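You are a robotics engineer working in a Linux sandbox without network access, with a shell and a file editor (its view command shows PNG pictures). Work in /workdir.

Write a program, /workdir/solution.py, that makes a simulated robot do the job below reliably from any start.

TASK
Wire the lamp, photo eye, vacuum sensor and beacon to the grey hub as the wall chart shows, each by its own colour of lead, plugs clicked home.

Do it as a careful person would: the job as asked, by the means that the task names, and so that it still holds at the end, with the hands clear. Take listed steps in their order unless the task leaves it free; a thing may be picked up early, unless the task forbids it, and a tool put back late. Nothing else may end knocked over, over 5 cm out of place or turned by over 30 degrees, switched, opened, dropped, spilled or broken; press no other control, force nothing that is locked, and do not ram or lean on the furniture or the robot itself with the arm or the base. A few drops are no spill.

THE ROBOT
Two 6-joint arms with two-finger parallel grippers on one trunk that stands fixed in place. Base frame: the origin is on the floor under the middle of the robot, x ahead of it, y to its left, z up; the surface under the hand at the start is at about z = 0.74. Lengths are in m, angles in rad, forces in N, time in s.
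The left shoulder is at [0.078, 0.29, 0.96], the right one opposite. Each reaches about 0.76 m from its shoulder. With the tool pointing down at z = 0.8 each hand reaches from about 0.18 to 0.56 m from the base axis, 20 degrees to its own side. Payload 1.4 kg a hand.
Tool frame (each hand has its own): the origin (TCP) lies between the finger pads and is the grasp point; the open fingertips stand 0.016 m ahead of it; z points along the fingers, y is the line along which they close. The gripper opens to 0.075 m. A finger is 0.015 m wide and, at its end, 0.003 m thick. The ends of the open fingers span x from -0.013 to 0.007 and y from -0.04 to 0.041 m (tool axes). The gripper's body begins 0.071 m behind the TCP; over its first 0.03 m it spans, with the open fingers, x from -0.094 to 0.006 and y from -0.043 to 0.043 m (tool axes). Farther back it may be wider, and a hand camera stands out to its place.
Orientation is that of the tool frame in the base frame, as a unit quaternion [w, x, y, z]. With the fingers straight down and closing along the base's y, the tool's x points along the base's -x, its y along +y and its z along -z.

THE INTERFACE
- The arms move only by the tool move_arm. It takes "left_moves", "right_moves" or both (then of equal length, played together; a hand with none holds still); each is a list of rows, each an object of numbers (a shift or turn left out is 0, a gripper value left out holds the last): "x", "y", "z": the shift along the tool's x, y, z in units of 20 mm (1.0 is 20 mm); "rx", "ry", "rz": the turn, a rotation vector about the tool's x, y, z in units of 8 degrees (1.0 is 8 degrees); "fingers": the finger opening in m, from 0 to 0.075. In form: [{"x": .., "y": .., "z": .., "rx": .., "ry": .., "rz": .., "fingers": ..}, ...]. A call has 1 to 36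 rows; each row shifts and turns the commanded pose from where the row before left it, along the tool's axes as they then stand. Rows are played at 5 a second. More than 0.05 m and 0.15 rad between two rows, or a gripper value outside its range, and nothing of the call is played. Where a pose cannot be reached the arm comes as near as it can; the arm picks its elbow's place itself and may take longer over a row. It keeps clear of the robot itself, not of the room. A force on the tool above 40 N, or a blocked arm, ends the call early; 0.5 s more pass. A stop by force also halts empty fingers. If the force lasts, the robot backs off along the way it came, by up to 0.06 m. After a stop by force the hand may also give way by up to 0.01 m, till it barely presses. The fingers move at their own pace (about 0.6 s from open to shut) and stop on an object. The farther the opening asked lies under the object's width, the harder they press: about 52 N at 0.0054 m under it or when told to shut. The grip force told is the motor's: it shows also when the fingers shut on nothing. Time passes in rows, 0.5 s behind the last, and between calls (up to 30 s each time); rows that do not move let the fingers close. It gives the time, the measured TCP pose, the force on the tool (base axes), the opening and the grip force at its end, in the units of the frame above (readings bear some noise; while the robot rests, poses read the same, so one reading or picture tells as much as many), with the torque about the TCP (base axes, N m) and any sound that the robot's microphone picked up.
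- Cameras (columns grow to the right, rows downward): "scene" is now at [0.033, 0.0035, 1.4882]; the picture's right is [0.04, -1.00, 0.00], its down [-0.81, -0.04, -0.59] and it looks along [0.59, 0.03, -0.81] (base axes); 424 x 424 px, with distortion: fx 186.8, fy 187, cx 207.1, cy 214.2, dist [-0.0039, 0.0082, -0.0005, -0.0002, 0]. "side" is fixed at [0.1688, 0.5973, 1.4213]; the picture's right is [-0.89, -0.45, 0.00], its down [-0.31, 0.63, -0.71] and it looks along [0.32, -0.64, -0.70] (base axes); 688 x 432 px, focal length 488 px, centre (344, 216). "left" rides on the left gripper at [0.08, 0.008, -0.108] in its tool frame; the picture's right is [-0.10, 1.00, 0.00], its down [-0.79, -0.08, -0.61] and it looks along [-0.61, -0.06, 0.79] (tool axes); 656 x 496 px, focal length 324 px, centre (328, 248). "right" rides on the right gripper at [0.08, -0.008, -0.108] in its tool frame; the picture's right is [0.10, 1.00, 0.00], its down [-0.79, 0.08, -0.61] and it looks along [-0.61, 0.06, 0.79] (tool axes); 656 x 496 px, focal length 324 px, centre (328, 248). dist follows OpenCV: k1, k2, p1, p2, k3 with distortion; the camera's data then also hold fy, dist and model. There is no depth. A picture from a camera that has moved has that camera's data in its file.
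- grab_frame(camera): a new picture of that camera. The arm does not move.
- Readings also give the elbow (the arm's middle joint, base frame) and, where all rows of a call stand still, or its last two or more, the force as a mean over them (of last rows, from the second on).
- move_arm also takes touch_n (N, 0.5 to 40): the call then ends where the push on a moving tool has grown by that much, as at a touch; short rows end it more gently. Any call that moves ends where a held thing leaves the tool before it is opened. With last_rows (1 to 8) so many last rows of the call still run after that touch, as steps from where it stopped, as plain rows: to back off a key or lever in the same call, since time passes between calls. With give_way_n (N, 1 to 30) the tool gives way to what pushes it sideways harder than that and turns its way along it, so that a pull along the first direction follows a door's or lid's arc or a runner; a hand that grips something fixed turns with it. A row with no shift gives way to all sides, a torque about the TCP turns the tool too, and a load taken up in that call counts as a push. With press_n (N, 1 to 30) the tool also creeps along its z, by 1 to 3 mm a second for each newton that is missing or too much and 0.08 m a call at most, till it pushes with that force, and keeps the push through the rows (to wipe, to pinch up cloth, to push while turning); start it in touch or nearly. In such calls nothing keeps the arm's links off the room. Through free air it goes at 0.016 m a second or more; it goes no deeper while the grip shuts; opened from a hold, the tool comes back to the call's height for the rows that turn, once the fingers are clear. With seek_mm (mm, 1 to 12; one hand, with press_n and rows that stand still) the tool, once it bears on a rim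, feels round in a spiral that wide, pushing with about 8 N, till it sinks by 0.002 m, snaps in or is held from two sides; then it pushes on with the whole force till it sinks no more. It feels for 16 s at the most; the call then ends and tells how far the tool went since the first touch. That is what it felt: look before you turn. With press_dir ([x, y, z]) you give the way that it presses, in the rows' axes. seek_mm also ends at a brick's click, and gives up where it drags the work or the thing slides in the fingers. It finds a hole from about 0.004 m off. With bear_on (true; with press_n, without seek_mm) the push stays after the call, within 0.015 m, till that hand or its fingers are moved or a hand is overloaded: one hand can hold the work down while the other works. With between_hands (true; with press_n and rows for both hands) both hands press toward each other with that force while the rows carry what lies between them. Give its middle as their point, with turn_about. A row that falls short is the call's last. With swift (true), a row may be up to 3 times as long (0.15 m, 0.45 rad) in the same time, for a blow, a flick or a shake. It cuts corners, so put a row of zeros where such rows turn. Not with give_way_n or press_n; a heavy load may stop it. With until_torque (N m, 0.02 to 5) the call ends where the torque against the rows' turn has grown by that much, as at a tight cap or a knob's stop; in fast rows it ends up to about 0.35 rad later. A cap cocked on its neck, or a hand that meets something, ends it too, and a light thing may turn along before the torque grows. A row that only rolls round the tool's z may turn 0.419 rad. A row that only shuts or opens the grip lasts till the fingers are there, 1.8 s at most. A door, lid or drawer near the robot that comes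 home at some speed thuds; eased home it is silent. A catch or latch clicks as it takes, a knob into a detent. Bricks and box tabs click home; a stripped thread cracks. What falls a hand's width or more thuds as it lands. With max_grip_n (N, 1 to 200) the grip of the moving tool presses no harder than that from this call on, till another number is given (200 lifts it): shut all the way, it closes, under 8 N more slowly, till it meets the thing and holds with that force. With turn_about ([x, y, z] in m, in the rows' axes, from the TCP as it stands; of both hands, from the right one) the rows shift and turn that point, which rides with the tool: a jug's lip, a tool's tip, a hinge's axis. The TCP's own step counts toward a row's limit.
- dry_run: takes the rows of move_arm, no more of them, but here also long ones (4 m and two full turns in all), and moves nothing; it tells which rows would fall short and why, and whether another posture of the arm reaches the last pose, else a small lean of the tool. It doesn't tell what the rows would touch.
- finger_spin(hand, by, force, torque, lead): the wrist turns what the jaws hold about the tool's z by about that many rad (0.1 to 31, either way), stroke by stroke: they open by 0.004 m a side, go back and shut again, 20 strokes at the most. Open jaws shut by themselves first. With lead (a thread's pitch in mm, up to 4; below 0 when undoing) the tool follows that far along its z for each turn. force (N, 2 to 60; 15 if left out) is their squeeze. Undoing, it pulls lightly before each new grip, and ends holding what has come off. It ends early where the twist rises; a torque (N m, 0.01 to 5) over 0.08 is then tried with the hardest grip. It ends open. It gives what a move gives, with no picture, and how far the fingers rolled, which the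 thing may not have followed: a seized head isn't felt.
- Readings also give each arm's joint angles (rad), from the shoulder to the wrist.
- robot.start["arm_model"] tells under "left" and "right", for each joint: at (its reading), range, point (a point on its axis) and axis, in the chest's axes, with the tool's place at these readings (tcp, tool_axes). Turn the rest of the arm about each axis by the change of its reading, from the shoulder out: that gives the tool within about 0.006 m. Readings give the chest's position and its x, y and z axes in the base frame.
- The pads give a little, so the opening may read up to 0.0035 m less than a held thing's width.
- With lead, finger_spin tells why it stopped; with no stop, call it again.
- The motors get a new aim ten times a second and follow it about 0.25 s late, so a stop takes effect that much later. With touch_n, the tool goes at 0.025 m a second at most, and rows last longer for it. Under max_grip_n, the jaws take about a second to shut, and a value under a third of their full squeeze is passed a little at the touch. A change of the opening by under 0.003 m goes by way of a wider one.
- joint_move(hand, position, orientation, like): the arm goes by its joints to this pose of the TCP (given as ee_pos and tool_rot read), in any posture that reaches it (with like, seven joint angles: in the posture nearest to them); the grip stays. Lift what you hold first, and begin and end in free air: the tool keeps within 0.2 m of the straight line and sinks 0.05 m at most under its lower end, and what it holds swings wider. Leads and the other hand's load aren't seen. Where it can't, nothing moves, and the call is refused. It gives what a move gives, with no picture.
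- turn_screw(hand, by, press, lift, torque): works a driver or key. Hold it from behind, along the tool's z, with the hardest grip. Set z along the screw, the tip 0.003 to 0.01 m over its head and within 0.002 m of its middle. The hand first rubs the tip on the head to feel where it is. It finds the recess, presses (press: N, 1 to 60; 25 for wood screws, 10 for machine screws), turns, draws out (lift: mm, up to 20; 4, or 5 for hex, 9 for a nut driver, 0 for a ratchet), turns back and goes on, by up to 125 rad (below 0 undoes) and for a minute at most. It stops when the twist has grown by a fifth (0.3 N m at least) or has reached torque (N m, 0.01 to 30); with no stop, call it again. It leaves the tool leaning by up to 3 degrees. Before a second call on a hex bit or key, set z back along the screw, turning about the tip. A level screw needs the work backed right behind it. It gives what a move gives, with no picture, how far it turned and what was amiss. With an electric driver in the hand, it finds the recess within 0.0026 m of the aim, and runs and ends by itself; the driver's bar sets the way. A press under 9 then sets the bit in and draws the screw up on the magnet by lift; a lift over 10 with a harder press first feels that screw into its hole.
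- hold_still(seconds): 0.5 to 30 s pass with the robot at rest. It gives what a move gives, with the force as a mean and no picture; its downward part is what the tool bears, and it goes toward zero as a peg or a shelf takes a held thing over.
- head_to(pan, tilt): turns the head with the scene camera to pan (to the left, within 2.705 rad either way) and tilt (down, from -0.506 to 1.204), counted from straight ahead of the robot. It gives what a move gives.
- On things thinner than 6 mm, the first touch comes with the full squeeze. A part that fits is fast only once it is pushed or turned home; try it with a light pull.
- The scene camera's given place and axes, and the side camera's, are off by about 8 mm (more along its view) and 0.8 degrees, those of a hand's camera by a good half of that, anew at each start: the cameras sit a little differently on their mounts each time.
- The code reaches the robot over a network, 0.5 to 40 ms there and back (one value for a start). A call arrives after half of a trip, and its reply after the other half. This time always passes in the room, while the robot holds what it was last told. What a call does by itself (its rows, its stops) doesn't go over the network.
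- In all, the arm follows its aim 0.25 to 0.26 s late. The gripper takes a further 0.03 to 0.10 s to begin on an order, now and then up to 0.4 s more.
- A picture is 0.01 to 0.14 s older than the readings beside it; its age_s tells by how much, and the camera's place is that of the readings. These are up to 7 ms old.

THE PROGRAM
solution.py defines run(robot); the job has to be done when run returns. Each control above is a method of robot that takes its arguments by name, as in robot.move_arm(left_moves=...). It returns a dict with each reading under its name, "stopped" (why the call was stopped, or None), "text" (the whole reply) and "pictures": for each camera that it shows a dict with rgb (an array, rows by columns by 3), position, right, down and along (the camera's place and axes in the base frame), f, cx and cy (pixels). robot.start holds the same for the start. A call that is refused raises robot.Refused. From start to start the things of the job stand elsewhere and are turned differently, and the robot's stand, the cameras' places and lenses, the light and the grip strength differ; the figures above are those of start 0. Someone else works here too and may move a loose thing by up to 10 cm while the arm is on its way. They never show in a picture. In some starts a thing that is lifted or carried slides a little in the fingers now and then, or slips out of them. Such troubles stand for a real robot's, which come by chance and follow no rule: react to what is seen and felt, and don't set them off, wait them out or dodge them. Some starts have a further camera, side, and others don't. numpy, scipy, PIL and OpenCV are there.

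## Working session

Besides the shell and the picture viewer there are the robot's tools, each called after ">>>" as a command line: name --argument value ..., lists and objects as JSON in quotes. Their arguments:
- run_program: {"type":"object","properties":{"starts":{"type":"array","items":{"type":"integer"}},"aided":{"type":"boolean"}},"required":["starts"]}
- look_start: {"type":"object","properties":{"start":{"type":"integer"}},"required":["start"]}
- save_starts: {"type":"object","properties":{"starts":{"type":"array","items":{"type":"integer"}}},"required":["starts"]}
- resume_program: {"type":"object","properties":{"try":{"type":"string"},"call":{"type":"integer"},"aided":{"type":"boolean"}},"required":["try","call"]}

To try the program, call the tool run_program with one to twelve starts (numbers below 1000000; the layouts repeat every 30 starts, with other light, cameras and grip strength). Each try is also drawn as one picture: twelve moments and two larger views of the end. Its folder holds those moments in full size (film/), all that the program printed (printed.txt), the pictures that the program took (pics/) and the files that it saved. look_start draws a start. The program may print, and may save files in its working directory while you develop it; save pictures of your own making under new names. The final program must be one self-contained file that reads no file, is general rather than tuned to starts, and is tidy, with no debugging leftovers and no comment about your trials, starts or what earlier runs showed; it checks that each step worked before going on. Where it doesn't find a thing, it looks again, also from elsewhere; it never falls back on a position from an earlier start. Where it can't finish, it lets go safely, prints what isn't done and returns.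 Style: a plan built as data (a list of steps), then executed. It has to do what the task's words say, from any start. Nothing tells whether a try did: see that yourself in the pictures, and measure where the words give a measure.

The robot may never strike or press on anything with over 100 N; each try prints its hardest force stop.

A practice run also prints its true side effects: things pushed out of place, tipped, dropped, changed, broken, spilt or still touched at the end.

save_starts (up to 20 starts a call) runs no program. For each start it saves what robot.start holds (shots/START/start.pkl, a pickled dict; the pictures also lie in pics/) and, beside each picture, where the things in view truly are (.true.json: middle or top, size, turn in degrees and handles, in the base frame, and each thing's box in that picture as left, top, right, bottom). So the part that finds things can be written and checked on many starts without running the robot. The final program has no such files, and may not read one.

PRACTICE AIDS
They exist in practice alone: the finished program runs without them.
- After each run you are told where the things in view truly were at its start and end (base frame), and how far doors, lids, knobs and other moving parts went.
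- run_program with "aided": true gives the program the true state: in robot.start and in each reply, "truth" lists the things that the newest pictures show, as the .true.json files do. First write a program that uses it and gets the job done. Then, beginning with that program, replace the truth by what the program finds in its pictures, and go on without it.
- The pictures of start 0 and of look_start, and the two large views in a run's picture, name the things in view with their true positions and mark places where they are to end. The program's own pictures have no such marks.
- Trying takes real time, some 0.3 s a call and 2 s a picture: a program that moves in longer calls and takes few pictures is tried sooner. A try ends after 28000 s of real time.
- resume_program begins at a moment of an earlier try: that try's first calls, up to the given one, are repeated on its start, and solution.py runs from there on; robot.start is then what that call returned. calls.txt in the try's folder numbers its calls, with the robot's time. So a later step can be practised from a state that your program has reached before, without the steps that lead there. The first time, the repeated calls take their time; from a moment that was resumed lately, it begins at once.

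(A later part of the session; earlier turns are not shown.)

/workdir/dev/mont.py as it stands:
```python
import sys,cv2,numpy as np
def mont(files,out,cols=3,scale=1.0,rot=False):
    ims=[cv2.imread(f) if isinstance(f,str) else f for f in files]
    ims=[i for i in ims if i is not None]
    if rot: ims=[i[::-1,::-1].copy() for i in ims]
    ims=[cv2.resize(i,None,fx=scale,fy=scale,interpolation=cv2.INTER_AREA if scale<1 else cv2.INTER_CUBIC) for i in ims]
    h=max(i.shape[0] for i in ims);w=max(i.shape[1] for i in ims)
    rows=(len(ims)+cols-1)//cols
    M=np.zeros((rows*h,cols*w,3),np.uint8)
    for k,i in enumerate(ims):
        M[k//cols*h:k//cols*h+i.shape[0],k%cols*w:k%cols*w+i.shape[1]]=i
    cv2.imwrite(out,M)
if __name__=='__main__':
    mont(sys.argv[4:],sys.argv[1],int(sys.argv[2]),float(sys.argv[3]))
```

```bash
cd /workdir; python3 dev/mont.py pics/m3.png 5 0.95 shots/{12,13,14,15,16,17,18,19,20,21,22,23,24,25,26,27,28,29}/pics/000_scene.png
python3 - <<'E'
import pickle,json,glob,numpy as np
for i in range(30):
    s=pickle.load(open(f'shots/{i}/start.pkl','rb'))
    T={}
    for f in glob.glob(f'shots/{i}/pics/*.true.json'):
        for t in json.load(open(f))['things']:
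            T[(t['name'],tuple(t['centre']))]=t
    p=s['pictures']
    print(i,s['left_ee_pos'],s['right_ee_pos'],s['left_tool_rot'],s['chest position'],s['head pan, tilt'],[(c,q['rgb'].shape[:2],q['f']) for c,q in p.items()], p['scene']['position'])
    print('    ',[(k[0][:1]+k[0][-4],k[1]) for k in sorted(T) if 'lead' not in k[0]])
E
```

```text
0 [0.3015, 0.1462, 0.9659] [0.2988, -0.1476, 0.9664] [0.004, 0.001, 1.0, 0.002] [0.0, -0.0, 0.9601] [0.044, 0.944] [('scene', (424, 424), 186.8), ('right', (496, 656), 324.3), ('left', (496, 656), 324.3), ('side', (432, 688), 488.4)] [0.033  0.0035 1.4882]
     [('bp', (0.479, -0.01, 0.747)), ('bp', (0.518, 0.007, 0.747)), ('gp', (0.488, 0.1, 0.747)), ('gp', (0.526, 0.081, 0.747)), ('rp', (0.399, 0.129, 0.747)), ('rp', (0.44, 0.127, 0.747)), ('yp', (0.386, -0.027, 0.747)), ('yp', (0.427, -0.017, 0.747))]
1 [0.3157, 0.1054, 0.9672] [0.3295, -0.2173, 0.992] [0.001, 0.003, 1.0, -0.005] [-0.0001, 0.0001, 0.9601] [-0.012, 1.122] [('scene', (424, 424), 216.5), ('right', (496, 656), 324.3), ('left', (496, 656), 324.3), ('side', (432, 688), 519.6)] [ 2.0000e-02 -8.0000e-04  1.4752e+00]
     [('bp', (0.387, -0.047, 0.747)), ('bp', (0.427, -0.033, 0.747)), ('gp', (0.389, 0.116, 0.747)), ('gp', (0.43, 0.113, 0.747)), ('rp', (0.292, 0.086, 0.747)), ('rp', (0.333, 0.076, 0.747)), ('yp', (0.295, -0.109, 0.747)), ('yp', (0.337, -0.114, 0.747))]
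2 [0.3452, 0.1912, 0.9662] [0.2656, -0.061, 1.0117] [0.003, 0.002, 1.0, -0.005] [-0.0001, 0.0002, 0.9601] [-0.07, 0.932] [('scene', (424, 424), 174.7), ('right', (496, 656), 324.3), ('left', (496, 656), 324.3), ('side', (432, 688), 512.5)] [ 0.0373 -0.0059  1.4845]
     [('bp', (0.585, 0.041, 0.747)), ('bp', (0.627, 0.036, 0.747)), ('gp', (0.538, 0.177, 0.747)), ('gp', (0.574, 0.155, 0.747)), ('rp', (0.438, 0.103, 0.747)), ('rp', (0.48, 0.102, 0.747)), ('yp', (0.43, -0.025, 0.747)), ('yp', (0.47, -0.036, 0.747))]
3 [0.3213, 0.2257, 0.9904] [0.2691, -0.0377, 0.9673] [-0.003, 0.001, 1.0, -0.003] [-0.0, -0.0001, 0.96] [0.253, 1.073] [('scene', (424, 424), 197.1), ('right', (496, 656), 324.3), ('left', (496, 656), 324.3), ('side', (432, 688), 593.5)] [0.0217 0.0175 1.4786]
     [('bp', (0.42, 0.049, 0.747)), ('bp', (0.451, 0.013, 0.747)), ('gp', (0.466, 0.132, 0.747)), ('gp', (0.507, 0.125, 0.747)), ('rp', (0.319, 0.185, 0.747)), ('rp', (0.358, 0.2, 0.747)), ('yp', (0.332, 0.051, 0.747)), ('yp', (0.372, 0.052, 0.747))]
4 [0.3118, 0.124, 0.9665] [0.2984, -0.1495, 0.9662] [0.004, 0.0, 1.0, 0.001] [-0.0001, 0.0001, 0.96] [-0.017, 0.913] [('scene', (424, 424), 213.6), ('right', (496, 656), 324.3), ('left', (496, 656), 324.3), ('side', (432, 688), 593.5)] [ 3.5300e-02 -1.4000e-03  1.4909e+00]
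     [('bp', (0.526, -0.011, 0.747)), ('bp', (0.565, -0.026, 0.747)), ('gp', (0.397, 0.023, 0.747)), ('gp', (0.435, 0.007, 0.747)), ('rp', (0.373, 0.103, 0.747)), ('rp', (0.411, 0.12, 0.747)), ('yp', (0.379, -0.147, 0.747)), ('yp', (0.417, -0.166, 0.747))]
5 [0.2753, 0.4454, 1.0174] [0.3485, -0.1871, 0.9664] [0.001, -0.003, 1.0, 0.006] [-0.0001, 0.0002, 0.9601] [-0.119, 0.984] [('scene', (424, 424), 182.1), ('right', (496, 656), 324.3), ('left', (496, 656), 324.3), ('side', (432, 688), 460.3)] [ 0.0298 -0.009   1.4851]
     [('bp', (0.389, -0.044, 0.747)), ('bp', (0.428, -0.029, 0.747)), ('gp', (0.437, 0.12, 0.747)), ('gp', (0.476, 0.105, 0.747)), ('rp', (0.344, 0.075, 0.747)), ('rp', (0.383, 0.058, 0.747)), ('yp', (0.336, -0.119, 0.747)), ('yp', (0.378, -0.116, 0.747))]
6 [0.3211, 0.3167, 0.9659] [0.2722, -0.026, 0.9671] [0.002, 0.005, 1.0, -0.004] [-0.0001, -0.0, 0.96] [0.182, 1.072] [('scene', (424, 424), 173.7), ('right', (496, 656), 324.3), ('left', (496, 656), 324.3), ('side', (432, 688), 550.3)] [0.0229 0.0126 1.4787]
     [('bp', (0.451, 0.054, 0.747)), ('bp', (0.492, 0.045, 0.747)), ('gp', (0.46, 0.222, 0.747)), ('gp', (0.502, 0.243, 0.747)), ('rp', (0.337, 0.208, 0.747)), ('rp', (0.38, 0.212, 0.747)), ('yp', (0.329, 0.023, 0.747)), ('yp', (0.369, 0.01, 0.747))]
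7 [0.3101, 0.1208, 0.9903] [0.2537, -0.0976, 1.0095] [0.0, 0.003, 1.0, -0.003] [-0.0, -0.0001, 0.96] [0.044, 1.082] [('scene', (424, 424), 177.0), ('right', (496, 656), 324.3), ('left', (496, 656), 324.3), ('side', (432, 688), 493.0)] [0.0232 0.003  1.4781]
     [('bp', (0.477, 0.002, 0.747)), ('bp', (0.517, -0.012, 0.747)), ('gp', (0.413, 0.17, 0.747)), ('gp', (0.454, 0.176, 0.747)), ('rp', (0.331, 0.141, 0.747)), ('rp', (0.368, 0.162, 0.747)), ('yp', (0.331, -0.038, 0.747)), ('yp', (0.373, -0.038, 0.747))]
8 [0.3007, 0.1412, 0.9953] [0.291, -0.1621, 0.9972] [-0.006, 0.002, 1.0, 0.002] [-0.0001, -0.0001, 0.9599] [-0.075, 1.026] [('scene', (424, 424), 166.1), ('right', (496, 656), 324.3), ('left', (496, 656), 324.3), ('side', (432, 688), 498.1)] [ 0.0273 -0.0054  1.4821]
     [('bp', (0.498, -0.099, 0.747)), ('bp', (0.54, -0.101, 0.747)), ('gp', (0.493, -0.02, 0.747)), ('gp', (0.534, -0.02, 0.747)), ('rp', (0.39, 0.044, 0.747)), ('rp', (0.43, 0.03, 0.747)), ('yp', (0.388, -0.147, 0.747)), ('yp', (0.43, -0.145, 0.747))]
9 [0.3067, 0.1346, 0.9661] [0.2994, -0.1465, 0.9663] [0.002, 0.001, 1.0, 0.002] [0.0001, -0.0001, 0.9601] [0.005, 0.97] [('scene', (424, 424), 167.8), ('right', (496, 656), 324.3), ('left', (496, 656), 324.3), ('side', (432, 688), 593.5)] [3.1500e-02 4.0000e-04 1.4863e+00]
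     [('bp', (0.513, -0.142, 0.747)), ('bp', (0.552, -0.125, 0.747)), ('gp', (0.501, 0.05, 0.747)), ('gp', (0.543, 0.054, 0.747)), ('rp', (0.381, 0.111, 0.747)), ('rp', (0.422, 0.102, 0.747)), ('yp', (0.389, -0.158, 0.747)), ('yp', (0.43, -0.169, 0.747))]
10 [0.3657, 0.2746, 0.9663] [0.2618, -0.0738, 1.0007] [0.003, 0.001, 1.0, 0.0] [-0.0001, -0.0002, 0.96] [0.188, 0.963] [('scene', (424, 424), 161.5), ('right', (496, 656), 324.3), ('left', (496, 656), 324.3), ('side', (432, 688), 539.8)] [0.0305 0.0146 1.4868]
     [('bp', (0.621, 0.086, 0.747)), ('bp', (0.66, 0.07, 0.747)), ('gp', (0.598, 0.26, 0.747)), ('gp', (0.635, 0.24, 0.747)), ('rp', (0.483, 0.182, 0.747)), ('rp', (0.524, 0.173, 0.747)), ('yp', (0.483, -0.021, 0.747)), ('yp', (0.524, -0.016, 0.747))]
11 [0.334, 0.2096, 0.9669] [0.2691, -0.0527, 0.9667] [0.004, 0.0, 1.0, -0.007] [-0.0, 0.0001, 0.9601] [0.152, 1.143] [('scene', (424, 424), 203.5), ('right', (496, 656), 324.3), ('left', (496, 656), 324.3), ('side', (432, 688), 508.4)] [0.0177 0.0098 1.4739]
     [('bp', (0.403, 0.094, 0.747)), ('bp', (0.444, 0.083, 0.747)), ('gp', (0.401, 0.188, 0.748)), ('gp', (0.437, 0.184, 0.747)), ('rp', (0.289, 0.077, 0.747)), ('rp', (0.325, 0.068, 0.747)), ('yp', (0.267, -0.032, 0.747)), ('yp', (0.307, -0.012, 0.747))]
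12 [0.3268, 0.2219, 0.9655] [0.2879, -0.4226, 0.9641] [0.003, 0.001, 1.0, 0.001] [0.0002, -0.0001, 0.96] [0.065, 1.201] [('scene', (424, 424), 186.3), ('right', (496, 656), 324.3), ('left', (496, 656), 324.3), ('side', (432, 688), 593.5)] [0.0136 0.0038 1.4704]
     [('bp', (0.431, -0.075, 0.747)), ('bp', (0.473, -0.072, 0.747)), ('gp', (0.473, 0.074, 0.747)), ('gp', (0.511, 0.093, 0.747)), ('rp', (0.333, 0.14, 0.747)), ('rp', (0.368, 0.127, 0.747)), ('yp', (0.343, 0.021, 0.747)), ('yp', (0.383, 0.01, 0.747))]
13 [0.3081, 0.1318, 0.9663] [0.3416, -0.1963, 0.9661] [0.005, 0.003, 1.0, 0.001] [0.0, -0.0001, 0.9599] [-0.098, 1.023] [('scene', (424, 424), 197.1), ('right', (496, 656), 324.3), ('left', (496, 656), 324.3), ('side', (432, 688), 593.5)] [ 0.0273 -0.0072  1.4823]
     [('bp', (0.485, -0.105, 0.747)), ('bp', (0.526, -0.094, 0.747)), ('gp', (0.485, 0.066, 0.747)), ('gp', (0.526, 0.077, 0.747)), ('rp', (0.376, -0.036, 0.747)), ('rp', (0.418, -0.035, 0.747)), ('yp', (0.399, -0.162, 0.747)), ('yp', (0.44, -0.155, 0.747))]
14 [0.344, 0.1949, 0.9662] [0.2617, -0.0821, 0.9967] [0.004, 0.002, 1.0, 0.002] [0.0002, 0.0, 0.9601] [-0.016, 0.908] [('scene', (424, 424), 176.1), ('right', (496, 656), 324.3), ('left', (496, 656), 324.3), ('side', (432, 688), 593.5)] [ 3.5600e-02 -1.2000e-03  1.4912e+00]
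     [('bp', (0.535, 0.004, 0.747)), ('bp', (0.577, 0.007, 0.747)), ('gp', (0.53, 0.173, 0.747)), ('gp', (0.572, 0.178, 0.747)), ('rp', (0.429, 0.082, 0.747)), ('rp', (0.47, 0.077, 0.747)), ('yp', (0.448, -0.053, 0.747)), ('yp', (0.489, -0.058, 0.747))]
15 [0.3353, 0.2061, 0.9662] [0.2863, -0.4277, 0.9648] [0.001, 0.002, 1.0, -0.004] [-0.0, -0.0, 0.96] [0.127, 0.935] [('scene', (424, 424), 194.0), ('right', (496, 656), 324.3), ('left', (496, 656), 324.3), ('side', (432, 688), 593.5)] [0.0331 0.0102 1.4889]
     [('bp', (0.484, -0.035, 0.747)), ('bp', (0.516, -0.058, 0.748)), ('gp', (0.382, 0.092, 0.747)), ('gp', (0.424, 0.092, 0.747)), ('rp', (0.384, 0.164, 0.747)), ('rp', (0.426, 0.164, 0.747)), ('yp', (0.384, -0.062, 0.748)), ('yp', (0.421, -0.039, 0.748))]
16 [0.2954, 0.1546, 1.0058] [0.2713, -0.4536, 0.9646] [0.0, 0.001, 1.0, -0.004] [-0.0001, -0.0001, 0.9601] [-0.012, 1.033] [('scene', (424, 424), 178.6), ('right', (496, 656), 324.3), ('left', (496, 656), 324.3), ('side', (432, 688), 528.4)] [ 2.7000e-02 -9.0000e-04  1.4816e+00]
     [('bp', (0.497, -0.099, 0.747)), ('bp', (0.535, -0.081, 0.747)), ('gp', (0.503, 0.16, 0.747)), ('gp', (0.538, 0.138, 0.747)), ('rp', (0.393, -0.01, 0.747)), ('rp', (0.434, -0.014, 0.747)), ('yp', (0.389, -0.087, 0.747)), ('yp', (0.428, -0.103, 0.747))]
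17 [0.3005, 0.2541, 1.0207] [0.268, -0.045, 0.9669] [0.001, 0.0, 1.0, -0.004] [-0.0, 0.0001, 0.96] [0.147, 1.161] [('scene', (424, 424), 207.1), ('right', (496, 656), 324.3), ('left', (496, 656), 324.3), ('side', (432, 688), 478.1)] [0.0163 0.0092 1.4729]
     [('bp', (0.411, -0.019, 0.747)), ('bp', (0.453, -0.015, 0.747)), ('gp', (0.293, 0.059, 0.747)), ('gp', (0.33, 0.039, 0.747)), ('rp', (0.3, 0.173, 0.747)), ('rp', (0.343, 0.172, 0.747)), ('yp', (0.301, -0.05, 0.747)), ('yp', (0.341, -0.064, 0.747))]
18 [0.2886, 0.1665, 0.9934] [0.3156, -0.1055, 0.9667] [0.001, 0.0, 1.0, -0.005] [-0.0, -0.0, 0.9599] [0.08, 1.009] [('scene', (424, 424), 218.0), ('right', (496, 656), 324.3), ('left', (496, 656), 324.3), ('side', (432, 688), 494.5)] [0.0284 0.006  1.4833]
     [('bp', (0.513, -0.076, 0.747)), ('bp', (0.555, -0.081, 0.747)), ('gp', (0.474, 0.093, 0.747)), ('gp', (0.511, 0.074, 0.747)), ('rp', (0.374, 0.103, 0.747)), ('rp', (0.416, 0.105, 0.747)), ('yp', (0.393, -0.05, 0.747)), ('yp', (0.434, -0.042, 0.747))]
19 [0.321, 0.098, 0.9662] [0.3459, -0.1897, 0.9668] [0.004, 0.0, 1.0, 0.002] [0.0001, -0.0001, 0.9599] [0.023, 0.998] [('scene', (424, 424), 193.0), ('right', (496, 656), 324.3), ('left', (496, 656), 324.3), ('side', (432, 688), 587.7)] [0.0295 0.0017 1.4841]
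     [('bp', (0.558, -0.085, 0.747)), ('bp', (0.599, -0.075, 0.747)), ('gp', (0.514, -0.017, 0.747)), ('gp', (0.551, 0.003, 0.747)), ('rp', (0.433, 0.096, 0.747)), ('rp', (0.481, 0.09, 0.748)), ('yp', (0.444, -0.08, 0.747)), ('yp', (0.482, -0.098, 0.747))]
20 [0.3379, 0.2029, 0.9669] [0.2989, -0.1432, 1.0013] [0.003, 0.001, 1.0, -0.006] [-0.0, 0.0, 0.9603] [-0.016, 1.009] [('scene', (424, 424), 189.6), ('right', (496, 656), 324.3), ('left', (496, 656), 324.3), ('side', (432, 688), 591.0)] [ 2.8700e-02 -1.2000e-03  1.4834e+00]
     [('bp', (0.506, 0.047, 0.747)), ('bp', (0.542, 0.07, 0.747)), ('gp', (0.416, 0.11, 0.747)), ('gp', (0.458, 0.108, 0.747)), ('rp', (0.395, -0.008, 0.747)), ('rp', (0.433, 0.008, 0.747)), ('yp', (0.394, -0.085, 0.747)), ('yp', (0.436, -0.086, 0.747))]
21 [0.3472, 0.1905, 0.9666] [0.3012, -0.1436, 0.9666] [0.004, 0.001, 1.0, 0.002] [0.0001, -0.0, 0.96] [0.072, 1.084] [('scene', (424, 424), 205.6), ('right', (496, 656), 324.3), ('left', (496, 656), 324.3), ('side', (432, 688), 593.5)] [0.0229 0.0049 1.478 ]
     [('bp', (0.407, -0.063, 0.747)), ('bp', (0.448, -0.073, 0.747)), ('gp', (0.419, 0.163, 0.747)), ('gp', (0.461, 0.158, 0.747)), ('rp', (0.33, 0.082, 0.747)), ('rp', (0.371, 0.088, 0.747)), ('yp', (0.342, -0.003, 0.747)), ('yp', (0.379, 0.016, 0.747))]
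22 [0.3067, 0.1283, 0.9664] [0.3077, -0.127, 0.9667] [0.0, 0.002, 1.0, -0.004] [-0.0, -0.0, 0.9599] [-0.033, 1.012] [('scene', (424, 424), 192.0), ('right', (496, 656), 324.3), ('left', (496, 656), 324.3), ('side', (432, 688), 480.3)] [ 0.0284 -0.0024  1.483 ]
     [('bp', (0.528, -0.054, 0.747)), ('bp', (0.57, -0.047, 0.747)), ('gp', (0.527, 0.136, 0.747)), ('gp', (0.572, 0.113, 0.747)), ('rp', (0.441, 0.079, 0.747)), ('rp', (0.481, 0.086, 0.747)), ('yp', (0.448, -0.087, 0.747)), ('yp', (0.49, -0.091, 0.747))]
23 [0.3163, 0.2351, 0.9983] [0.2667, -0.0537, 0.9666] [0.002, 0.001, 1.0, -0.004] [-0.0002, -0.0002, 0.9597] [0.099, 1.033] [('scene', (424, 424), 203.5), ('right', (496, 656), 324.3), ('left', (496, 656), 324.3), ('side', (432, 688), 514.3)] [0.0265 0.0072 1.4815]
     [('bp', (0.48, -0.025, 0.747)), ('bp', (0.522, -0.032, 0.747)), ('gp', (0.509, 0.101, 0.747)), ('gp', (0.551, 0.11, 0.747)), ('rp', (0.38, 0.142, 0.747)), ('rp', (0.427, 0.122, 0.747)), ('yp', (0.395, 0.037, 0.747)), ('yp', (0.437, 0.039, 0.747))]
24 [0.3165, 0.2365, 0.998] [0.3231, -0.086, 0.9665] [0.002, 0.001, 1.0, 0.003] [0.0, -0.0002, 0.96] [0.054, 1.002] [('scene', (424, 424), 166.0), ('right', (496, 656), 324.3), ('left', (496, 656), 324.3), ('side', (432, 688), 571.7)] [0.029  0.004  1.4838]
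     [('bp', (0.553, 0.062, 0.747)), ('bp', (0.594, 0.071, 0.747)), ('gp', (0.57, 0.191, 0.747)), ('gp', (0.612, 0.19, 0.747)), ('rp', (0.436, 0.111, 0.747)), ('rp', (0.476, 0.122, 0.747)), ('yp', (0.441, 0.028, 0.747)), ('yp', (0.48, 0.014, 0.747))]
25 [0.3406, 0.2556, 1.0031] [0.2697, -0.0492, 0.9895] [0.008, 0.0, 1.0, -0.006] [-0.0002, 0.0001, 0.96] [0.155, 1.018] [('scene', (424, 424), 190.1), ('right', (496, 656), 324.3), ('left', (496, 656), 324.3), ('side', (432, 688), 567.1)] [0.0272 0.0115 1.4827]
     [('bp', (0.514, 0.037, 0.747)), ('bp', (0.547, 0.038, 0.747)), ('gp', (0.561, 0.173, 0.747)), ('gp', (0.597, 0.151, 0.747)), ('rp', (0.444, 0.145, 0.747)), ('rp', (0.486, 0.142, 0.747)), ('yp', (0.417, 0.016, 0.747)), ('yp', (0.455, 0.01, 0.747))]
26 [0.3153, 0.109, 0.9665] [0.297, -0.1518, 1.0016] [-0.002, 0.002, 1.0, 0.007] [0.0, -0.0001, 0.96] [-0.169, 1.065] [('scene', (424, 424), 217.7), ('right', (496, 656), 324.3), ('left', (496, 656), 324.3), ('side', (432, 688), 514.6)] [ 0.0235 -0.0119  1.4792]
     [('bp', (0.428, -0.175, 0.747)), ('bp', (0.469, -0.184, 0.747)), ('gp', (0.475, -0.022, 0.747)), ('gp', (0.512, -0.039, 0.747)), ('rp', (0.334, -0.017, 0.747)), ('rp', (0.376, -0.023, 0.747)), ('yp', (0.328, -0.118, 0.747)), ('yp', (0.37, -0.116, 0.747))]
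27 [0.3301, 0.2179, 0.9658] [0.2658, -0.0545, 0.9658] [0.003, 0.0, 1.0, 0.001] [-0.0, 0.0, 0.9599] [0.182, 1.037] [('scene', (424, 424), 201.6), ('right', (496, 656), 324.3), ('left', (496, 656), 324.3), ('side', (432, 688), 593.5)] [0.0254 0.0131 1.4812]
     [('bp', (0.515, 0.01, 0.747)), ('bp', (0.554, 0.026, 0.747)), ('gp', (0.517, 0.157, 0.747)), ('gp', (0.558, 0.163, 0.747)), ('rp', (0.38, 0.213, 0.747)), ('rp', (0.421, 0.202, 0.747)), ('yp', (0.397, 0.057, 0.747)), ('yp', (0.435, 0.04, 0.747))]
28 [0.2545, 0.0966, 1.0099] [0.3019, -0.1423, 0.9669] [-0.001, 0.002, 1.0, -0.003] [-0.0001, -0.0002, 0.96] [-0.035, 0.97] [('scene', (424, 424), 217.3), ('right', (496, 656), 324.3), ('left', (496, 656), 324.3), ('side', (432, 688), 529.8)] [ 0.0313 -0.0027  1.4861]
     [('bp', (0.582, -0.029, 0.747)), ('bp', (0.618, -0.007, 0.747)), ('gp', (0.554, 0.133, 0.747)), ('gp', (0.596, 0.128, 0.747)), ('rp', (0.493, -0.01, 0.747)), ('rp', (0.535, -0.005, 0.747)), ('yp', (0.495, -0.139, 0.747)), ('yp', (0.537, -0.144, 0.747))]
29 [0.2987, 0.1479, 0.9663] [0.3057, -0.1328, 0.9666] [0.0, 0.001, 1.0, -0.004] [-0.0001, -0.0, 0.96] [0.014, 1.148] [('scene', (424, 424), 211.8), ('right', (496, 656), 324.3), ('left', (496, 656), 324.3), ('side', (432, 688), 562.9)] [1.8000e-02 9.0000e-04 1.4737e+00]
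     [('bp', (0.331, 0.033, 0.747)), ('bp', (0.373, 0.032, 0.747)), ('gp', (0.38, 0.115, 0.747)), ('gp', (0.422, 0.123, 0.747)), ('rp', (0.281, 0.12, 0.747)), ('rp', (0.321, 0.113, 0.747)), ('yp', (0.276, -0.085, 0.747)), ('yp', (0.306, -0.09, 0.747))]
```

View /workdir/pics/m3.png

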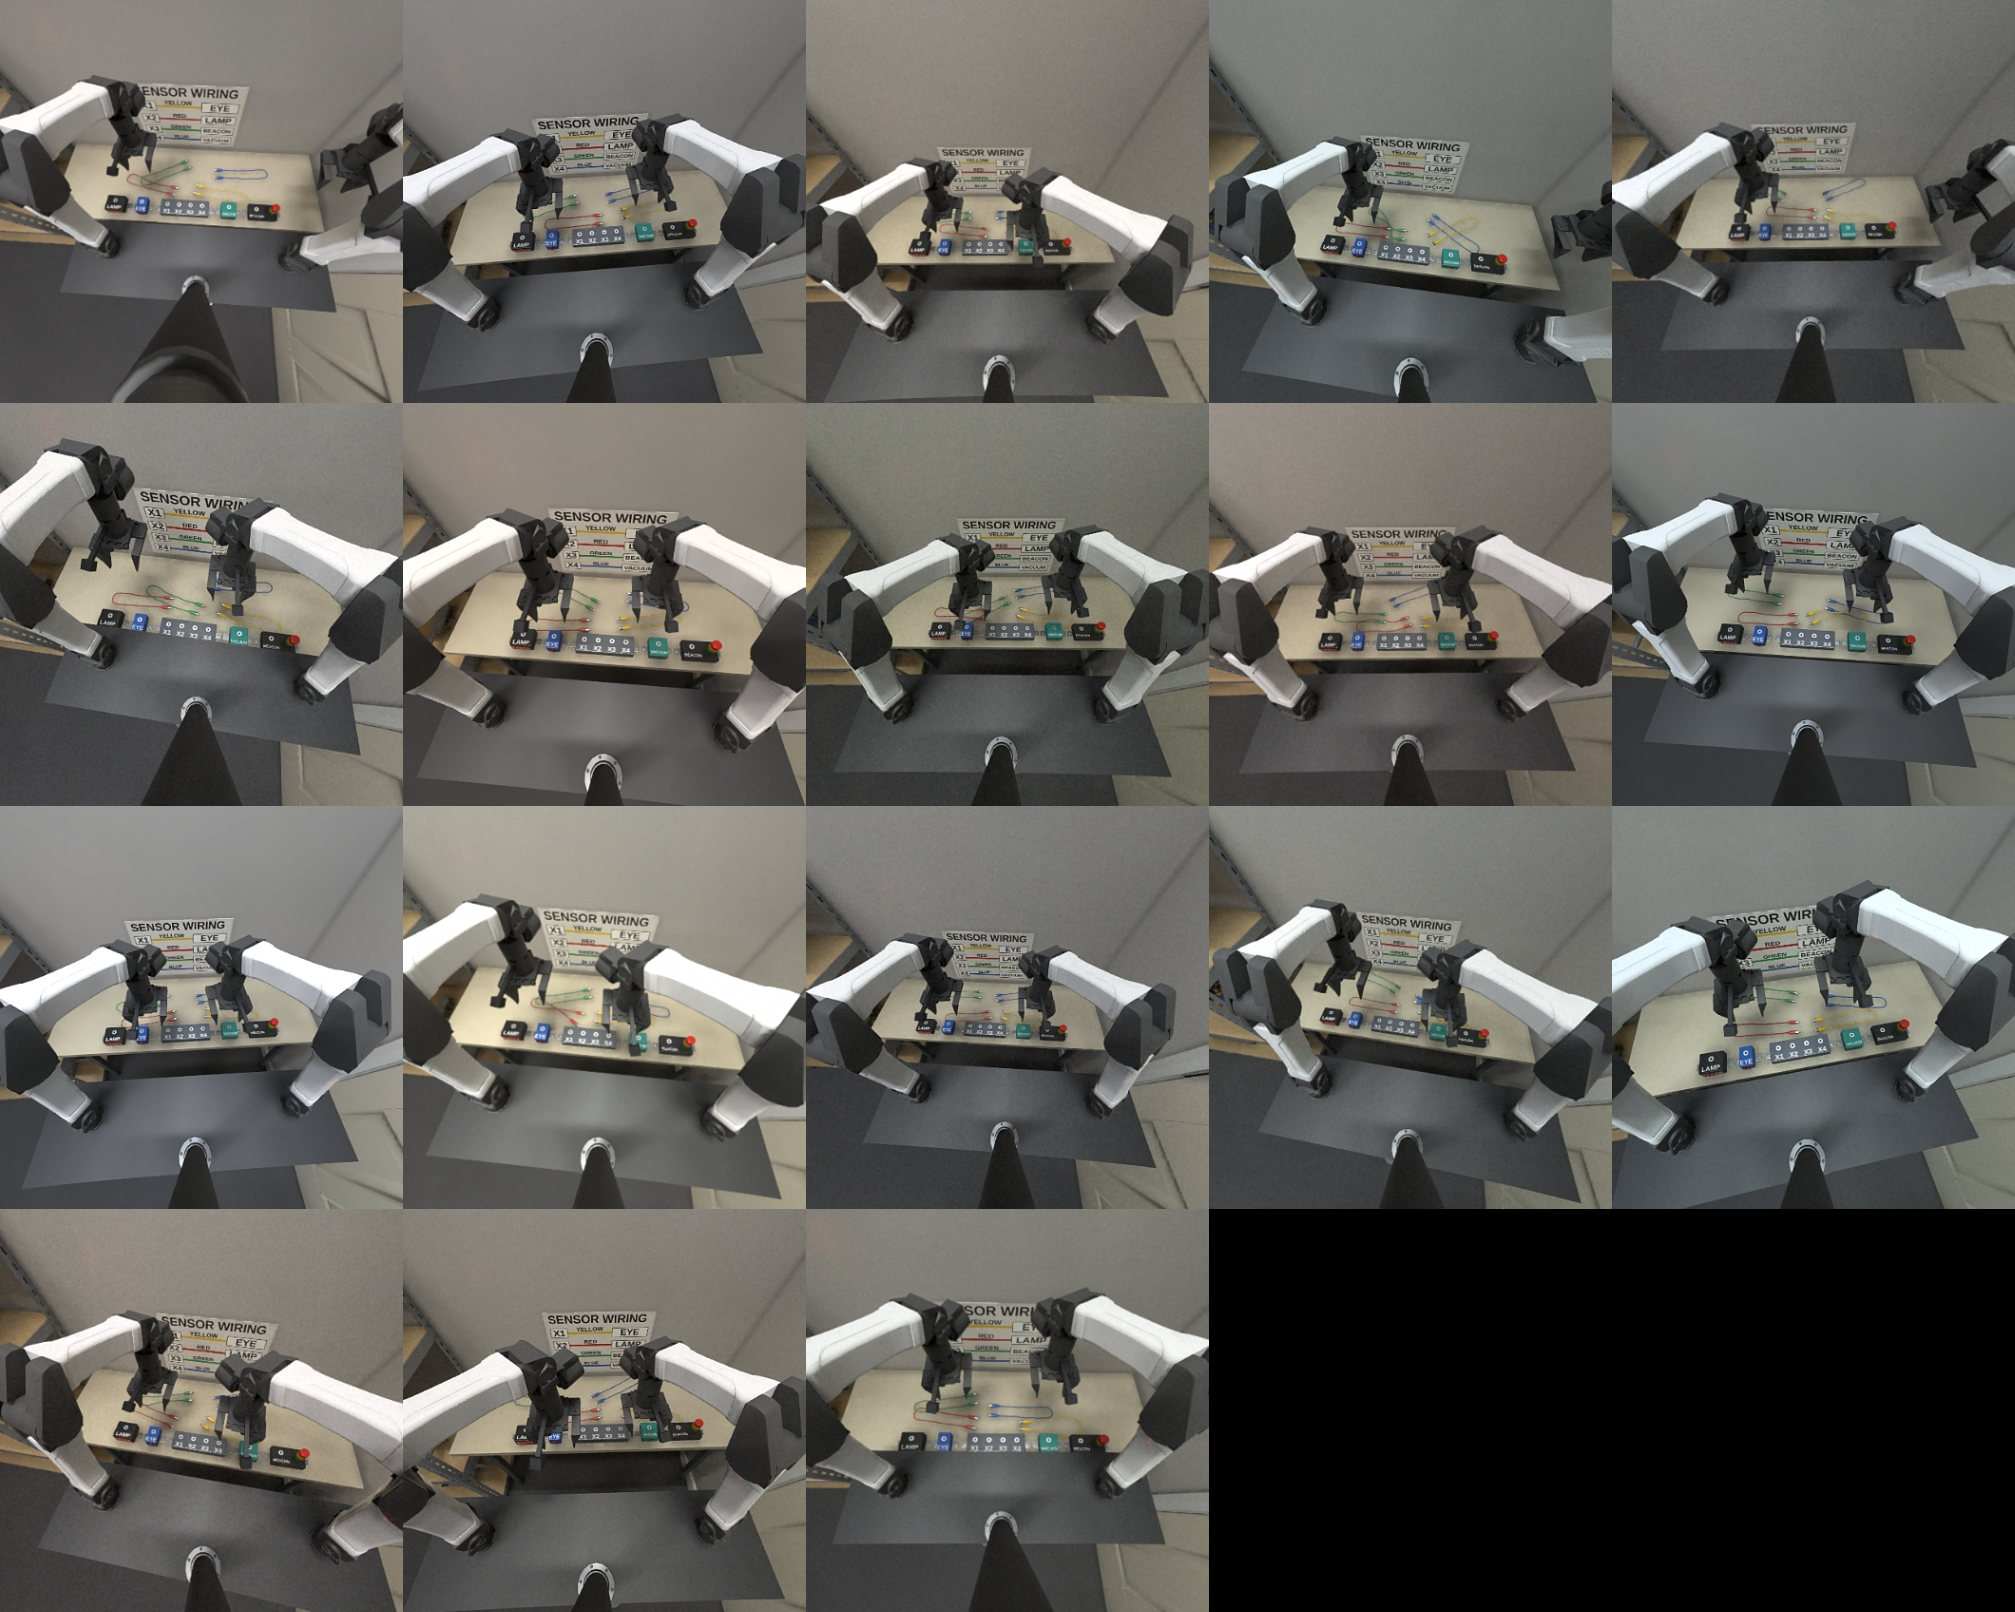

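```bash
cd /workdir; cat > dev/base.py <<'E'
import numpy as np, time, pickle
from scipy.spatial.transform import Rotation as Rot
np.set_printoptions(precision=4, suppress=True, linewidth=200)
def qR(q): return Rot.from_quat([q[1],q[2],q[3],q[0]]).as_matrix()
def rv(v): return Rot.from_rotvec(v).as_matrix()
def lg(R): return Rot.from_matrix(R).as_rotvec()
DOWN=np.diag([-1.,1,-1])
class H:
    def __init__(s,robot):
        s.r=robot; s.last=robot.start
        s.cmd={h:s.pose(h) for h in('left','right')}
    def pose(s,h): return np.array(s.last[h+'_ee_pos']),qR(s.last[h+'_tool_rot'])
    def rows(s,p0,R0,p,R,step=0.03,ang=0.12,n=None):
        w=lg(R0.T@R)
        n=n or int(max(1,np.ceil(np.linalg.norm(p-p0)/step),np.ceil(np.linalg.norm(w)/ang)))
        out=[]
        for i in range(n):
            Ri=R0@rv(w*i/n); d=Ri.T@(p-p0)/n/0.02; t=w/n/np.radians(8)
            out.append(dict(x=d[0],y=d[1],z=d[2],rx=t[0],ry=t[1],rz=t[2]))
        return [{k:float(v) for k,v in r.items()} for r in out]
    def go(s,h,p,R,f=None,step=0.03,frm='cmd',still=0,**kw):
        p=np.array(p,float)
        p0,R0=s.cmd[h] if frm=='cmd' else s.pose(h)
        rows=s.rows(p0,R0,p,R,step)+[{'x':0.0}for _ in range(still)]
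        if f is not None: rows[0]['fingers']=f
        t=time.time()
        s.last=s.r.move_arm(**{h+'_moves':rows},**kw)
        s.cmd[h]=(p,R)
        pm,Rm=s.pose(h)
        print('go',h,len(rows),'t',s.last['time'],'real %.1f'%(time.time()-t),'p',pm,'err',(pm-p)*1000,np.degrees(lg(Rm@R.T)).round(2),'F',s.last[h+'_force'],'w',s.last[h+'_width'],'q',s.last[h+'_joint angles'],s.last['stopped'],list(s.last.get('pictures',{})))
        return s.last
    def pic(s,c):
        t=time.time(); r=s.r.grab_frame(camera=c); print('pic',c,'real %.1f'%(time.time()-t)); return r
E
cat dev/base.py > solution.py; cat >> solution.py <<'E'
def run(robot):
    import os; print(os.getcwd(), [a for a in dir(robot) if not a.startswith('_')])
    h=H(robot)
    r=h.go('right',[0.3,-0.25,0.95],DOWN); print(r['text']); print(r.keys())
    r=h.go('left',[0.40,0.13,0.85],DOWN)
    r=h.go('left',[0.40,0.13,0.85],DOWN)
    r=h.go('left',[0.40,0.13,0.85],DOWN)
    r=h.pic('left'); print(r['text'],r.keys()); print(r.get('truth'))
    r=h.go('left',[0.40,0.13,0.79],DOWN)
    h.pic('left')
    for d in (1,2,3,4,5,6,5,4,3,2,1,0):
        h.go('left',[0.40+d*0.001,0.13,0.79],DOWN)
    h.go('left',[0.38,0.05,0.85],DOWN)
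    h.go('left',[0.36,0.03,0.815],DOWN)
    h.pic('left')
    h.go('left',[0.40,0.1,0.87],DOWN)
    R=rv([0,0,np.pi/2])@rv([0,-0.8,0])@DOWN
    d=robot.dry_run(right_moves=h.rows(*h.cmd['right'],np.array([0.40,-0.05,0.87]),R)); print(d)
    h.go('right',[0.40,-0.05,0.87],R)
    h.pic('right'); h.pic('side'); h.pic('scene')
    h.go('left',[0.40,0.1,0.87],DOWN,f=0.014,still=3)
    h.pic('left');h.pic('right')
    h.go('left',[0.40,0.1,0.87],DOWN,f=0.0,still=3)
    h.pic('left')
E
```

```text
(no output)
```

>>> run_program --starts '[0]' --aided true

```text
start 0: the program ran to its end; ended at 26 s after 33 calls; force stops 0; side effects: none; picture: runs/003_start0/film.png
truly, at the start (base frame, m): yellow lead middle [0.437, -0.152, 0.742]; yellow plug middle [0.427, -0.017, 0.747], turned -3.0 degrees; yellow plug middle [0.386, -0.027, 0.747], turned -89.0 degrees; red lead middle [0.425, 0.261, 0.742]; red plug middle [0.44, 0.127, 0.747], turned 157.0 degrees; red plug middle [0.399, 0.129, 0.747], turned 15.0 degrees; green lead middle [0.567, 0.21, 0.742]; green plug middle [0.526, 0.081, 0.747], turned 146.0 degrees; green plug middle [0.488, 0.1, 0.747], turned -4.0 degrees; blue lead middle [0.552, -0.124, 0.742]; blue plug middle [0.518, 0.007, 0.747], turned 11.0 degrees; blue plug middle [0.479, -0.01, 0.747], turned -145.0 degrees
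truly, at the end (base frame, m): yellow lead middle [0.437, -0.152, 0.742]; yellow plug middle [0.427, -0.017, 0.747], turned -3.0 degrees; yellow plug middle [0.386, -0.027, 0.747], turned -89.0 degrees; red lead middle [0.425, 0.261, 0.742]; red plug middle [0.44, 0.127, 0.747], turned 157.0 degrees; red plug middle [0.399, 0.129, 0.747], turned 15.0 degrees; green lead middle [0.567, 0.21, 0.742]; green plug middle [0.526, 0.081, 0.747], turned 146.0 degrees; green plug middle [0.488, 0.1, 0.747], turned -4.0 degrees; blue lead middle [0.552, -0.124, 0.742]; blue plug middle [0.518, 0.007, 0.747], turned 11.0 degrees; blue plug middle [0.479, -0.01, 0.747], turned -145.0 degrees
: 'yellow lead', 'centre': [0.437, -0.152, 0.742], 'corners': [[0.432, -0.04, 0.747], [0.391, -0.05, 0.747], [0.439, -0.245, 0.742], [0.473, -0.24, 0.742]], 'top_z': 0.747}, {'name': 'yellow plug', 'centre': [0.427, -0.017, 0.747], 'size': [0.014, 0.014, 0.052], 'yaw': -3.0, 'tilt': 90, 'foot_top_z': [0.74, 0.755]}, {'name': 'yellow plug', 'centre': [0.386, -0.027, 0.747], 'size': [0.014, 0.014, 0.052], 'yaw': -89.0, 'tilt': 90, 'foot_top_z': [0.74, 0.754]}, {'name': 'red lead', 'centre': [0.425, 0.261, 0.742], 'corners': [[0.41, 0.354, 0.742], [0.4, 0.153, 0.747], [0.441, 0.151, 0.747], [0.447, 0.351, 0.742]], 'top_z': 0.747}, {'name': 'red plug', 'centre': [0.44, 0.127, 0.747], 'size': [0.014, 0.014, 0.052], 'yaw': 157.0, 'tilt': 90, 'foot_top_z': [0.74, 0.755]}, {'name': 'red plug', 'centre': [0.399, 0.129, 0.747], 'size': [0.014, 0.014, 0.052], 'yaw': 15.0, 'tilt': 90, 'foot_top_z': [0.74, 0.755]}, {'name': 'green lead', 'centre': [0.567, 0.21, 0.742], 'corners': [[0.596, 0.301, 0.742], [0.499, 0.121, 0.747], [0.536, 0.102, 0.747], [0.623, 0.283, 0.742]], 'top_z': 0.747}, {'name': 'green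 plug', 'centre': [0.526, 0.081, 0.747], 'size': [0.014, 0.014, 0.052], 'yaw': 146.0, 'tilt': 90, 'foot_top_z': [0.74, 0.755]}, {'name': 'green plug', 'centre': [0.488, 0.1, 0.747], 'size': [0.014, 0.014, 0.052], 'yaw': -4.0, 'tilt': 90, 'foot_top_z': [0.74, 0.754]}, {'name': 'blue lead', 'centre': [0.552, -0.124, 0.742], 'corners': [[0.527, -0.015, 0.747], [0.489, -0.032, 0.747], [0.576, -0.217, 0.742], [0.608, -0.2, 0.742]], 'top_z': 0.747}, {'name': 'blue plug', 'centre': [0.518, 0.007, 0.747], 'size': [0.014, 0.014, 0.052], 'yaw': 11.0, 'tilt': 90, 'foot_top_z': [0.74, 0.755]}, {'name': 'blue plug', 'centre': [0.479, -0.01, 0.747], 'size': [0.014, 0.014, 0.052], 'yaw': -145.0, 'tilt': 90, 'foot_top_z': [0.74, 0.755]}], 'pictures': {}}
go right 15 t 22.1 real 1.9 p [ 0.3985 -0.054   0.8716] err [-1.5 -4.   1.6] [-0.5   0.34 -1.  ] F [0.6, -0.1, 0.3] w 0.0749 q [0.438, 0.387, 0.0, 1.906, 0.433, 0.876, -0.962] None []
pic right real 1.3
pic side real 0.6
pic scene real 0.5
go left 4 t 24.0 real 0.8 p [0.3968 0.1006 0.8639] err [-3.2  0.6 -6.1] [0.34 0.92 0.11] F [0.0, -0.3, -1.7] w 0.0141 q [0.482, 0.695, 0.0, 1.354, 1.11, 1.571, 0.483] None []
pic left real 0.6
pic right real 0.6
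go left 4 t 25.6 real 0.7 p [0.3967 0.1006 0.8644] err [-3.3  0.6 -5.6] [0.46 0.92 0.11] F [-1.7, 1.1, -1.1] w 0.0 q [0.482, 0.695, 0.0, 1.353, 1.112, 1.571, 0.483] None []
pic left real 0.6
```

```bash
cd /workdir/runs/003_start0; ls -R . | head -60; cut -c1-330 printed.txt; head -c 900 calls.txt
```

```text
.:
calls.txt
film
film.png
pics
printed.txt
solution.py

./film:
00_0s.png
01_6s.png
02_6s.png
03_11s.png
04_11s.png
05_16s.png
06_16s.png
07_22s.png
08_22s.png
09_22s.png
10_22s.png
11_26s.png

./pics:
000_left.json
000_left.png
000_right.json
000_right.png
000_scene.json
000_scene.png
000_side.json
000_side.png
005_left.json
005_left.png
008_left.json
008_left.png
025_left.json
025_left.png
030_right.json
030_right.png
031_side.json
031_side.png
032_scene.json
032_scene.png
034_left.json
034_left.png
035_right.json
035_right.png
037_left.json
037_left.png
/workdir/runs/003_start0 ['Refused', 'start']
go right 4 t 1.4 real 0.8 p [ 0.3003 -0.2485  0.95  ] err [0.3 1.5 0. ] [ 0.34  0.34 -0.11] F [1.1, 0.1, 0.5] w 0.0749 q [0.176, 0.077, 0.0, 1.866, 1.204, 1.564, 0.178] None []
time: 1.4
left_ee_pos: [0.3017, 0.1463, 0.9659]
left_tool_rot: [0.004, 0.001, 1.0, 0.002]
left_force: [0.2, 0.4, 0.8]
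left_wrist_torque: [0.02, 0.0, 0.01]
left_width: 0.0749
left_grip_force: 0.0
left_joint angles: [0.497, 0.195, 0.0, 1.665, 1.276, 1.578, 0.496]
left_elbow: [0.1231, 0.266, 1.219]
right_ee_pos: [0.3003, -0.2485, 0.95]
right_tool_rot: [-0.003, 0.001, 1.0, 0.003]
right_force: [1.1, 0.1, 0.5]
right_wrist_torque: [-0.03, 0.04, -0.07]
right_width: 0.0749
right_grip_force: 0.1
right_joint angles: [0.176, 0.077, 0.0, 1.866, 1.204, 1.564, 0.178]
right_elbow: [0.0999, -0.293, 1.223]
right joints allow a turn about the tool's z of: [1.92, -2.269]
chest position: [0.0, -0.0, 0.9601]
chest axes: [[1.0, 0.0, 0.0], [0.0, 1.0, 0.0], [0.0, 0.0, 1.0]]
head pan, tilt: [0.044, 0.944]
dict_keys(['stopped', 'text', 'time', 'left_ee_pos', 'left_tool_rot', 'left_force', 'left_wrist_torque', 'left_width', 'left_grip_force', 'left_joint angles', 'left_elbow', 'right_ee_pos', 'right_tool_rot', 'right_force', 'right_wrist_torque', 'right_width', 'right_grip_force', 'right_joint angles', 'right_elbow', "right joints 
go left 6 t 3.1 real 1.0 p [0.396  0.13   0.8519] err [-4.   0.   1.9] [ 0.34  0.   -0.11] F [-4.0, 1.1, 0.1] w 0.0749 q [0.422, 0.641, 0.0, 1.492, 1.011, 1.574, 0.421] None []
go left 1 t 3.9 real 0.4 p [0.3963 0.1301 0.852 ] err [-3.7  0.1  2. ] [0.34 0.   0.  ] F [-2.6, 0.6, -1.2] w 0.0749 q [0.422, 0.641, 0.0, 1.492, 1.011, 1.576, 0.421] None []
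go left 1 t 4.6 real 0.4 p [0.3964 0.1301 0.852 ] err [-3.6  0.1  2. ] [0.34 0.   0.  ] F [-1.3, 1.0, -0.2] w 0.0749 q [0.422, 0.641, 0.0, 1.492, 1.011, 1.576, 0.421] None []
pic left real 0.6
taken dict_keys(['stopped', 'text', 'taken', 'truth', 'pictures'])
[{'name': 'yellow lead', 'centre': [0.437, -0.152, 0.742], 'corners': [[0.432, -0.04, 0.747], [0.391, -0.05, 0.747], [0.439, -0.245, 0.742], [0.473, -0.24, 0.742]], 'top_z': 0.747}, {'name': 'yellow plug', 'centre': [0.427, -0.017, 0.747], 'size': [0.014, 0.014, 0.052], 'yaw': -3.0, 'tilt': 90, 'foot_top_z': [0.74, 0.755]}, {'na
go left 2 t 5.6 real 0.6 p [0.402  0.1279 0.7959] err [ 2.  -2.1  5.9] [-0.11 -0.92  0.  ] F [1.5, -0.2, 0.3] w 0.0749 q [0.421, 0.733, 0.0, 1.569, 0.824, 1.576, 0.421] None []
pic left real 0.8
go left 1 t 6.4 real 0.4 p [0.4011 0.1283 0.7937] err [ 0.1 -1.7  3.7] [ 0.   -0.57  0.  ] F [-1.9, 0.9, 1.1] w 0.0749 q [0.421, 0.74, 0.0, 1.569, 0.824, 1.576, 0.421] None []
go left 1 t 7.2 real 0.4 p [0.4011 0.1291 0.7934] err [-0.9 -0.9  3.4] [ 0.11 -0.46  0.  ] F [-1.6, 0.7, 0.4] w 0.0749 q [0.419, 0.74, 0.0, 1.569, 0.824, 1.576, 0.419] None []
go left 1 t 7.9 real 0.4 p [0.4008 0.1295 0.7925] err [-2.2 -0.5  2.5] [ 0.11 -0.34  0.  ] F [-1.5, 0.6, -0.1] w 0.0749 q [0.419, 0.744, 0.0, 1.569, 0.824, 1.576, 0.419] None []
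go left 1 t 8.7 real 0.4 p [0.4023 0.1297 0.7913] err [-1.7 -0.3  1.3] [ 0.11 -0.34  0.  ] F [-1.1, 0.0, -0.3] w 0.0749 q [0.417, 0.75, 0.0, 1.562, 0.826, 1.576, 0.417] None []
go left 1 t 9.4 real 0.4 p [0.4035 0.1292 0.7917] err [-1.5 -0.8  1.7] [ 0.11 -0.34  0.  ] F [-1.8, 0.9, -0.1] w 0.0749 q [0.417, 0.752, 0.0, 1.559, 0.826, 1.576, 0.417] None []
go left 1 t 10.2 real 0.4 p [0.4048 0.1294 0.7916] err [-1.2 -0.6  1.6] [ 0.   -0.46  0.  ] F [-1.0, 0.8, 0.1] w 0.0749 q [0.415, 0.754, 0.0, 1.553, 0.827, 1.576, 0.415] None []
go left 1 t 10.9 real 0.4 p [0.4049 0.1294 0.7917] err [-0.1 -0.6  1.7] [ 0.   -0.57  0.  ] F [-1.5, 1.0, 0.4] w 0.0749 q [0.415, 0.754, 0.0, 1.553, 0.826, 1.574, 0.415] None []
go left 1 t 11.7 real 0.7 p [0.4049 0.1293 0.7917] err [ 0.9 -0.7  1.7] [ 0.   -0.57  0.  ] F [-0.9, 1.0, -0.2] w 0.0749 q [0.415, 0.754, 0.0, 1.553, 0.826, 1.574, 0.415] None []
go left 1 t 12.4 real 0.4 p [0.4047 0.1284 0.7919] err [ 1.7 -1.6  1.9] [ 0.   -0.57 -0.11] F [2.7, -0.4, -0.8] w 0.0749 q [0.417, 0.752, 0.0, 1.553, 0.826, 1.574, 0.415] None []
go left 1 t 13.2 real 0.4 p [0.4035 0.1293 0.7912] err [ 1.5 -0.7  1.2] [ 0.11 -0.46  0.  ] F [1.5, -0.8, -0.2] w 0.0749 q [0.417, 0.754, 0.0, 1.557, 0.826, 1.574, 0.415] None []
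go left 1 t 13.9 real 0.4 p [0.4016 0.1302 0.7899] err [ 0.6  0.2 -0.1] [ 0.23 -0.11  0.  ] F [0.9, -0.2, -0.2] w 0.0749 q [0.417, 0.754, 0.0, 1.562, 0.826, 1.574, 0.415] None []
go left 1 t 14.7 real 0.4 p [0.3998 0.1309 0.789 ] err [-0.2  0.9 -1. ] [ 0.34  0.11 -0.11] F [1.3, -0.6, 0.3] w 0.0749 q [0.417, 0.752, 0.0, 1.569, 0.824, 1.574, 0.415] None []
go left 4 t 16.0 real 0.7 p [0.3803 0.0543 0.8463] err [ 0.3  4.3 -3.7] [ 0.34  0.23 -0.11] F [-1.1, 1.6, -1.3] w 0.0749 q [0.595, 0.74, 0.0, 1.346, 1.061, 1.573, 0.592] None []
go left 2 t 17.0 real 0.7 p [0.3637 0.0305 0.8216] err [3.7 0.5 6.6] [-0.46 -0.8  -0.11] F [1.5, -0.9, 1.3] w 0.0749 q [0.66, 0.754, 0.0, 1.422, 0.949, 1.573, 0.658] None []
pic left real 0.6
go left 4 t 18.4 real 0.8 p [0.3965 0.1002 0.8621] err [-3.5  0.2 -7.9] [0.57 0.69 0.  ] F [-0.6, -0.4, -1.0] w 0.0749 q [0.485, 0.695, 0.0, 1.361, 1.101, 1.574, 0.485] None []
{'stopped': None, 'text': 'every row is in reach', 'every row is in reach': '', 'truth': [{'name': 'yellow lead', 'centre': [0.437, -0.152, 0.742], 'corners': [[0.432, -0.04, 0.747], [0.391, -0.05, 0.747], [0.439, -0.245, 0.742], [0.473, -0.24, 0.742]], 'top_z': 0.747}, {'name': 'yellow plug', 'centre': [0.427, -0.017, 0.747], '
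go right 15 t 22.1 real 1.9 p [ 0.3985 -0.054   0.8716] err [-1.5 -4.   1.6] [-0.5   0.34 -1.  ] F [0.6, -0.1, 0.3] w 0.0749 q [0.438, 0.387, 0.0, 1.906, 0.433, 0.876, -0.962] None []
pic right real 1.3
pic side real 0.6
pic scene real 0.5
go left 4 t 24.0 real 0.8 p [0.3968 0.1006 0.8639] err [-3.2  0.6 -6.1] [0.34 0.92 0.11] F [0.0, -0.3, -1.7] w 0.0141 q [0.482, 0.695, 0.0, 1.354, 1.11, 1.571, 0.483] None []
pic left real 0.6
pic right real 0.6
go left 4 t 25.6 real 0.7 p [0.3967 0.1006 0.8644] err [-3.3  0.6 -5.6] [0.46 0.92 0.11] F [-1.7, 1.1, -1.1] w 0.0 q [0.482, 0.695, 0.0, 1.353, 1.112, 1.571, 0.483] None []
pic left real 0.6
1 1.4 s move_arm
2 3.1 s move_arm
3 3.9 s move_arm
4 4.6 s move_arm
5 4.7 s grab_frame
6 5.6 s move_arm
7 5.7 s grab_frame
8 6.4 s move_arm
9 7.2 s move_arm
10 7.9 s move_arm
11 8.7 s move_arm
12 9.4 s move_arm
13 10.2 s move_arm
14 10.9 s move_arm
15 11.7 s move_arm
16 12.4 s move_arm
17 13.2 s move_arm
18 13.9 s move_arm
19 14.7 s move_arm
20 16.0 s move_arm
21 17.0 s move_arm
22 17.0 s grab_frame
23 18.4 s move_arm
24 18.4 s dry_run
25 22.1 s move_arm
26 22.1 s grab_frame
27 22.1 s grab_frame
28 22.2 s grab_frame
29 24.0 s move_arm
30 24.0 s grab_frame
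31 24.0 s grab_frame
32 25.6 s move_arm
33 25.6 s grab_frame
```

```bash
cd /workdir/runs/003_start0/pics; python3 /workdir/dev/mont.py /workdir/pics/m1.png 3 1 005_left.png 008_left.png 025_left.png 030_right.png 031_side.png 034_left.png 035_right.png 037_left.png ../film/11_26s.png; python3 -c "
import cv2;print(cv2.imread('../film/11_26s.png').shape,cv2.imread('../film.png').shape)"
```

```text
(400, 640, 3) (1000, 1280, 3)
```

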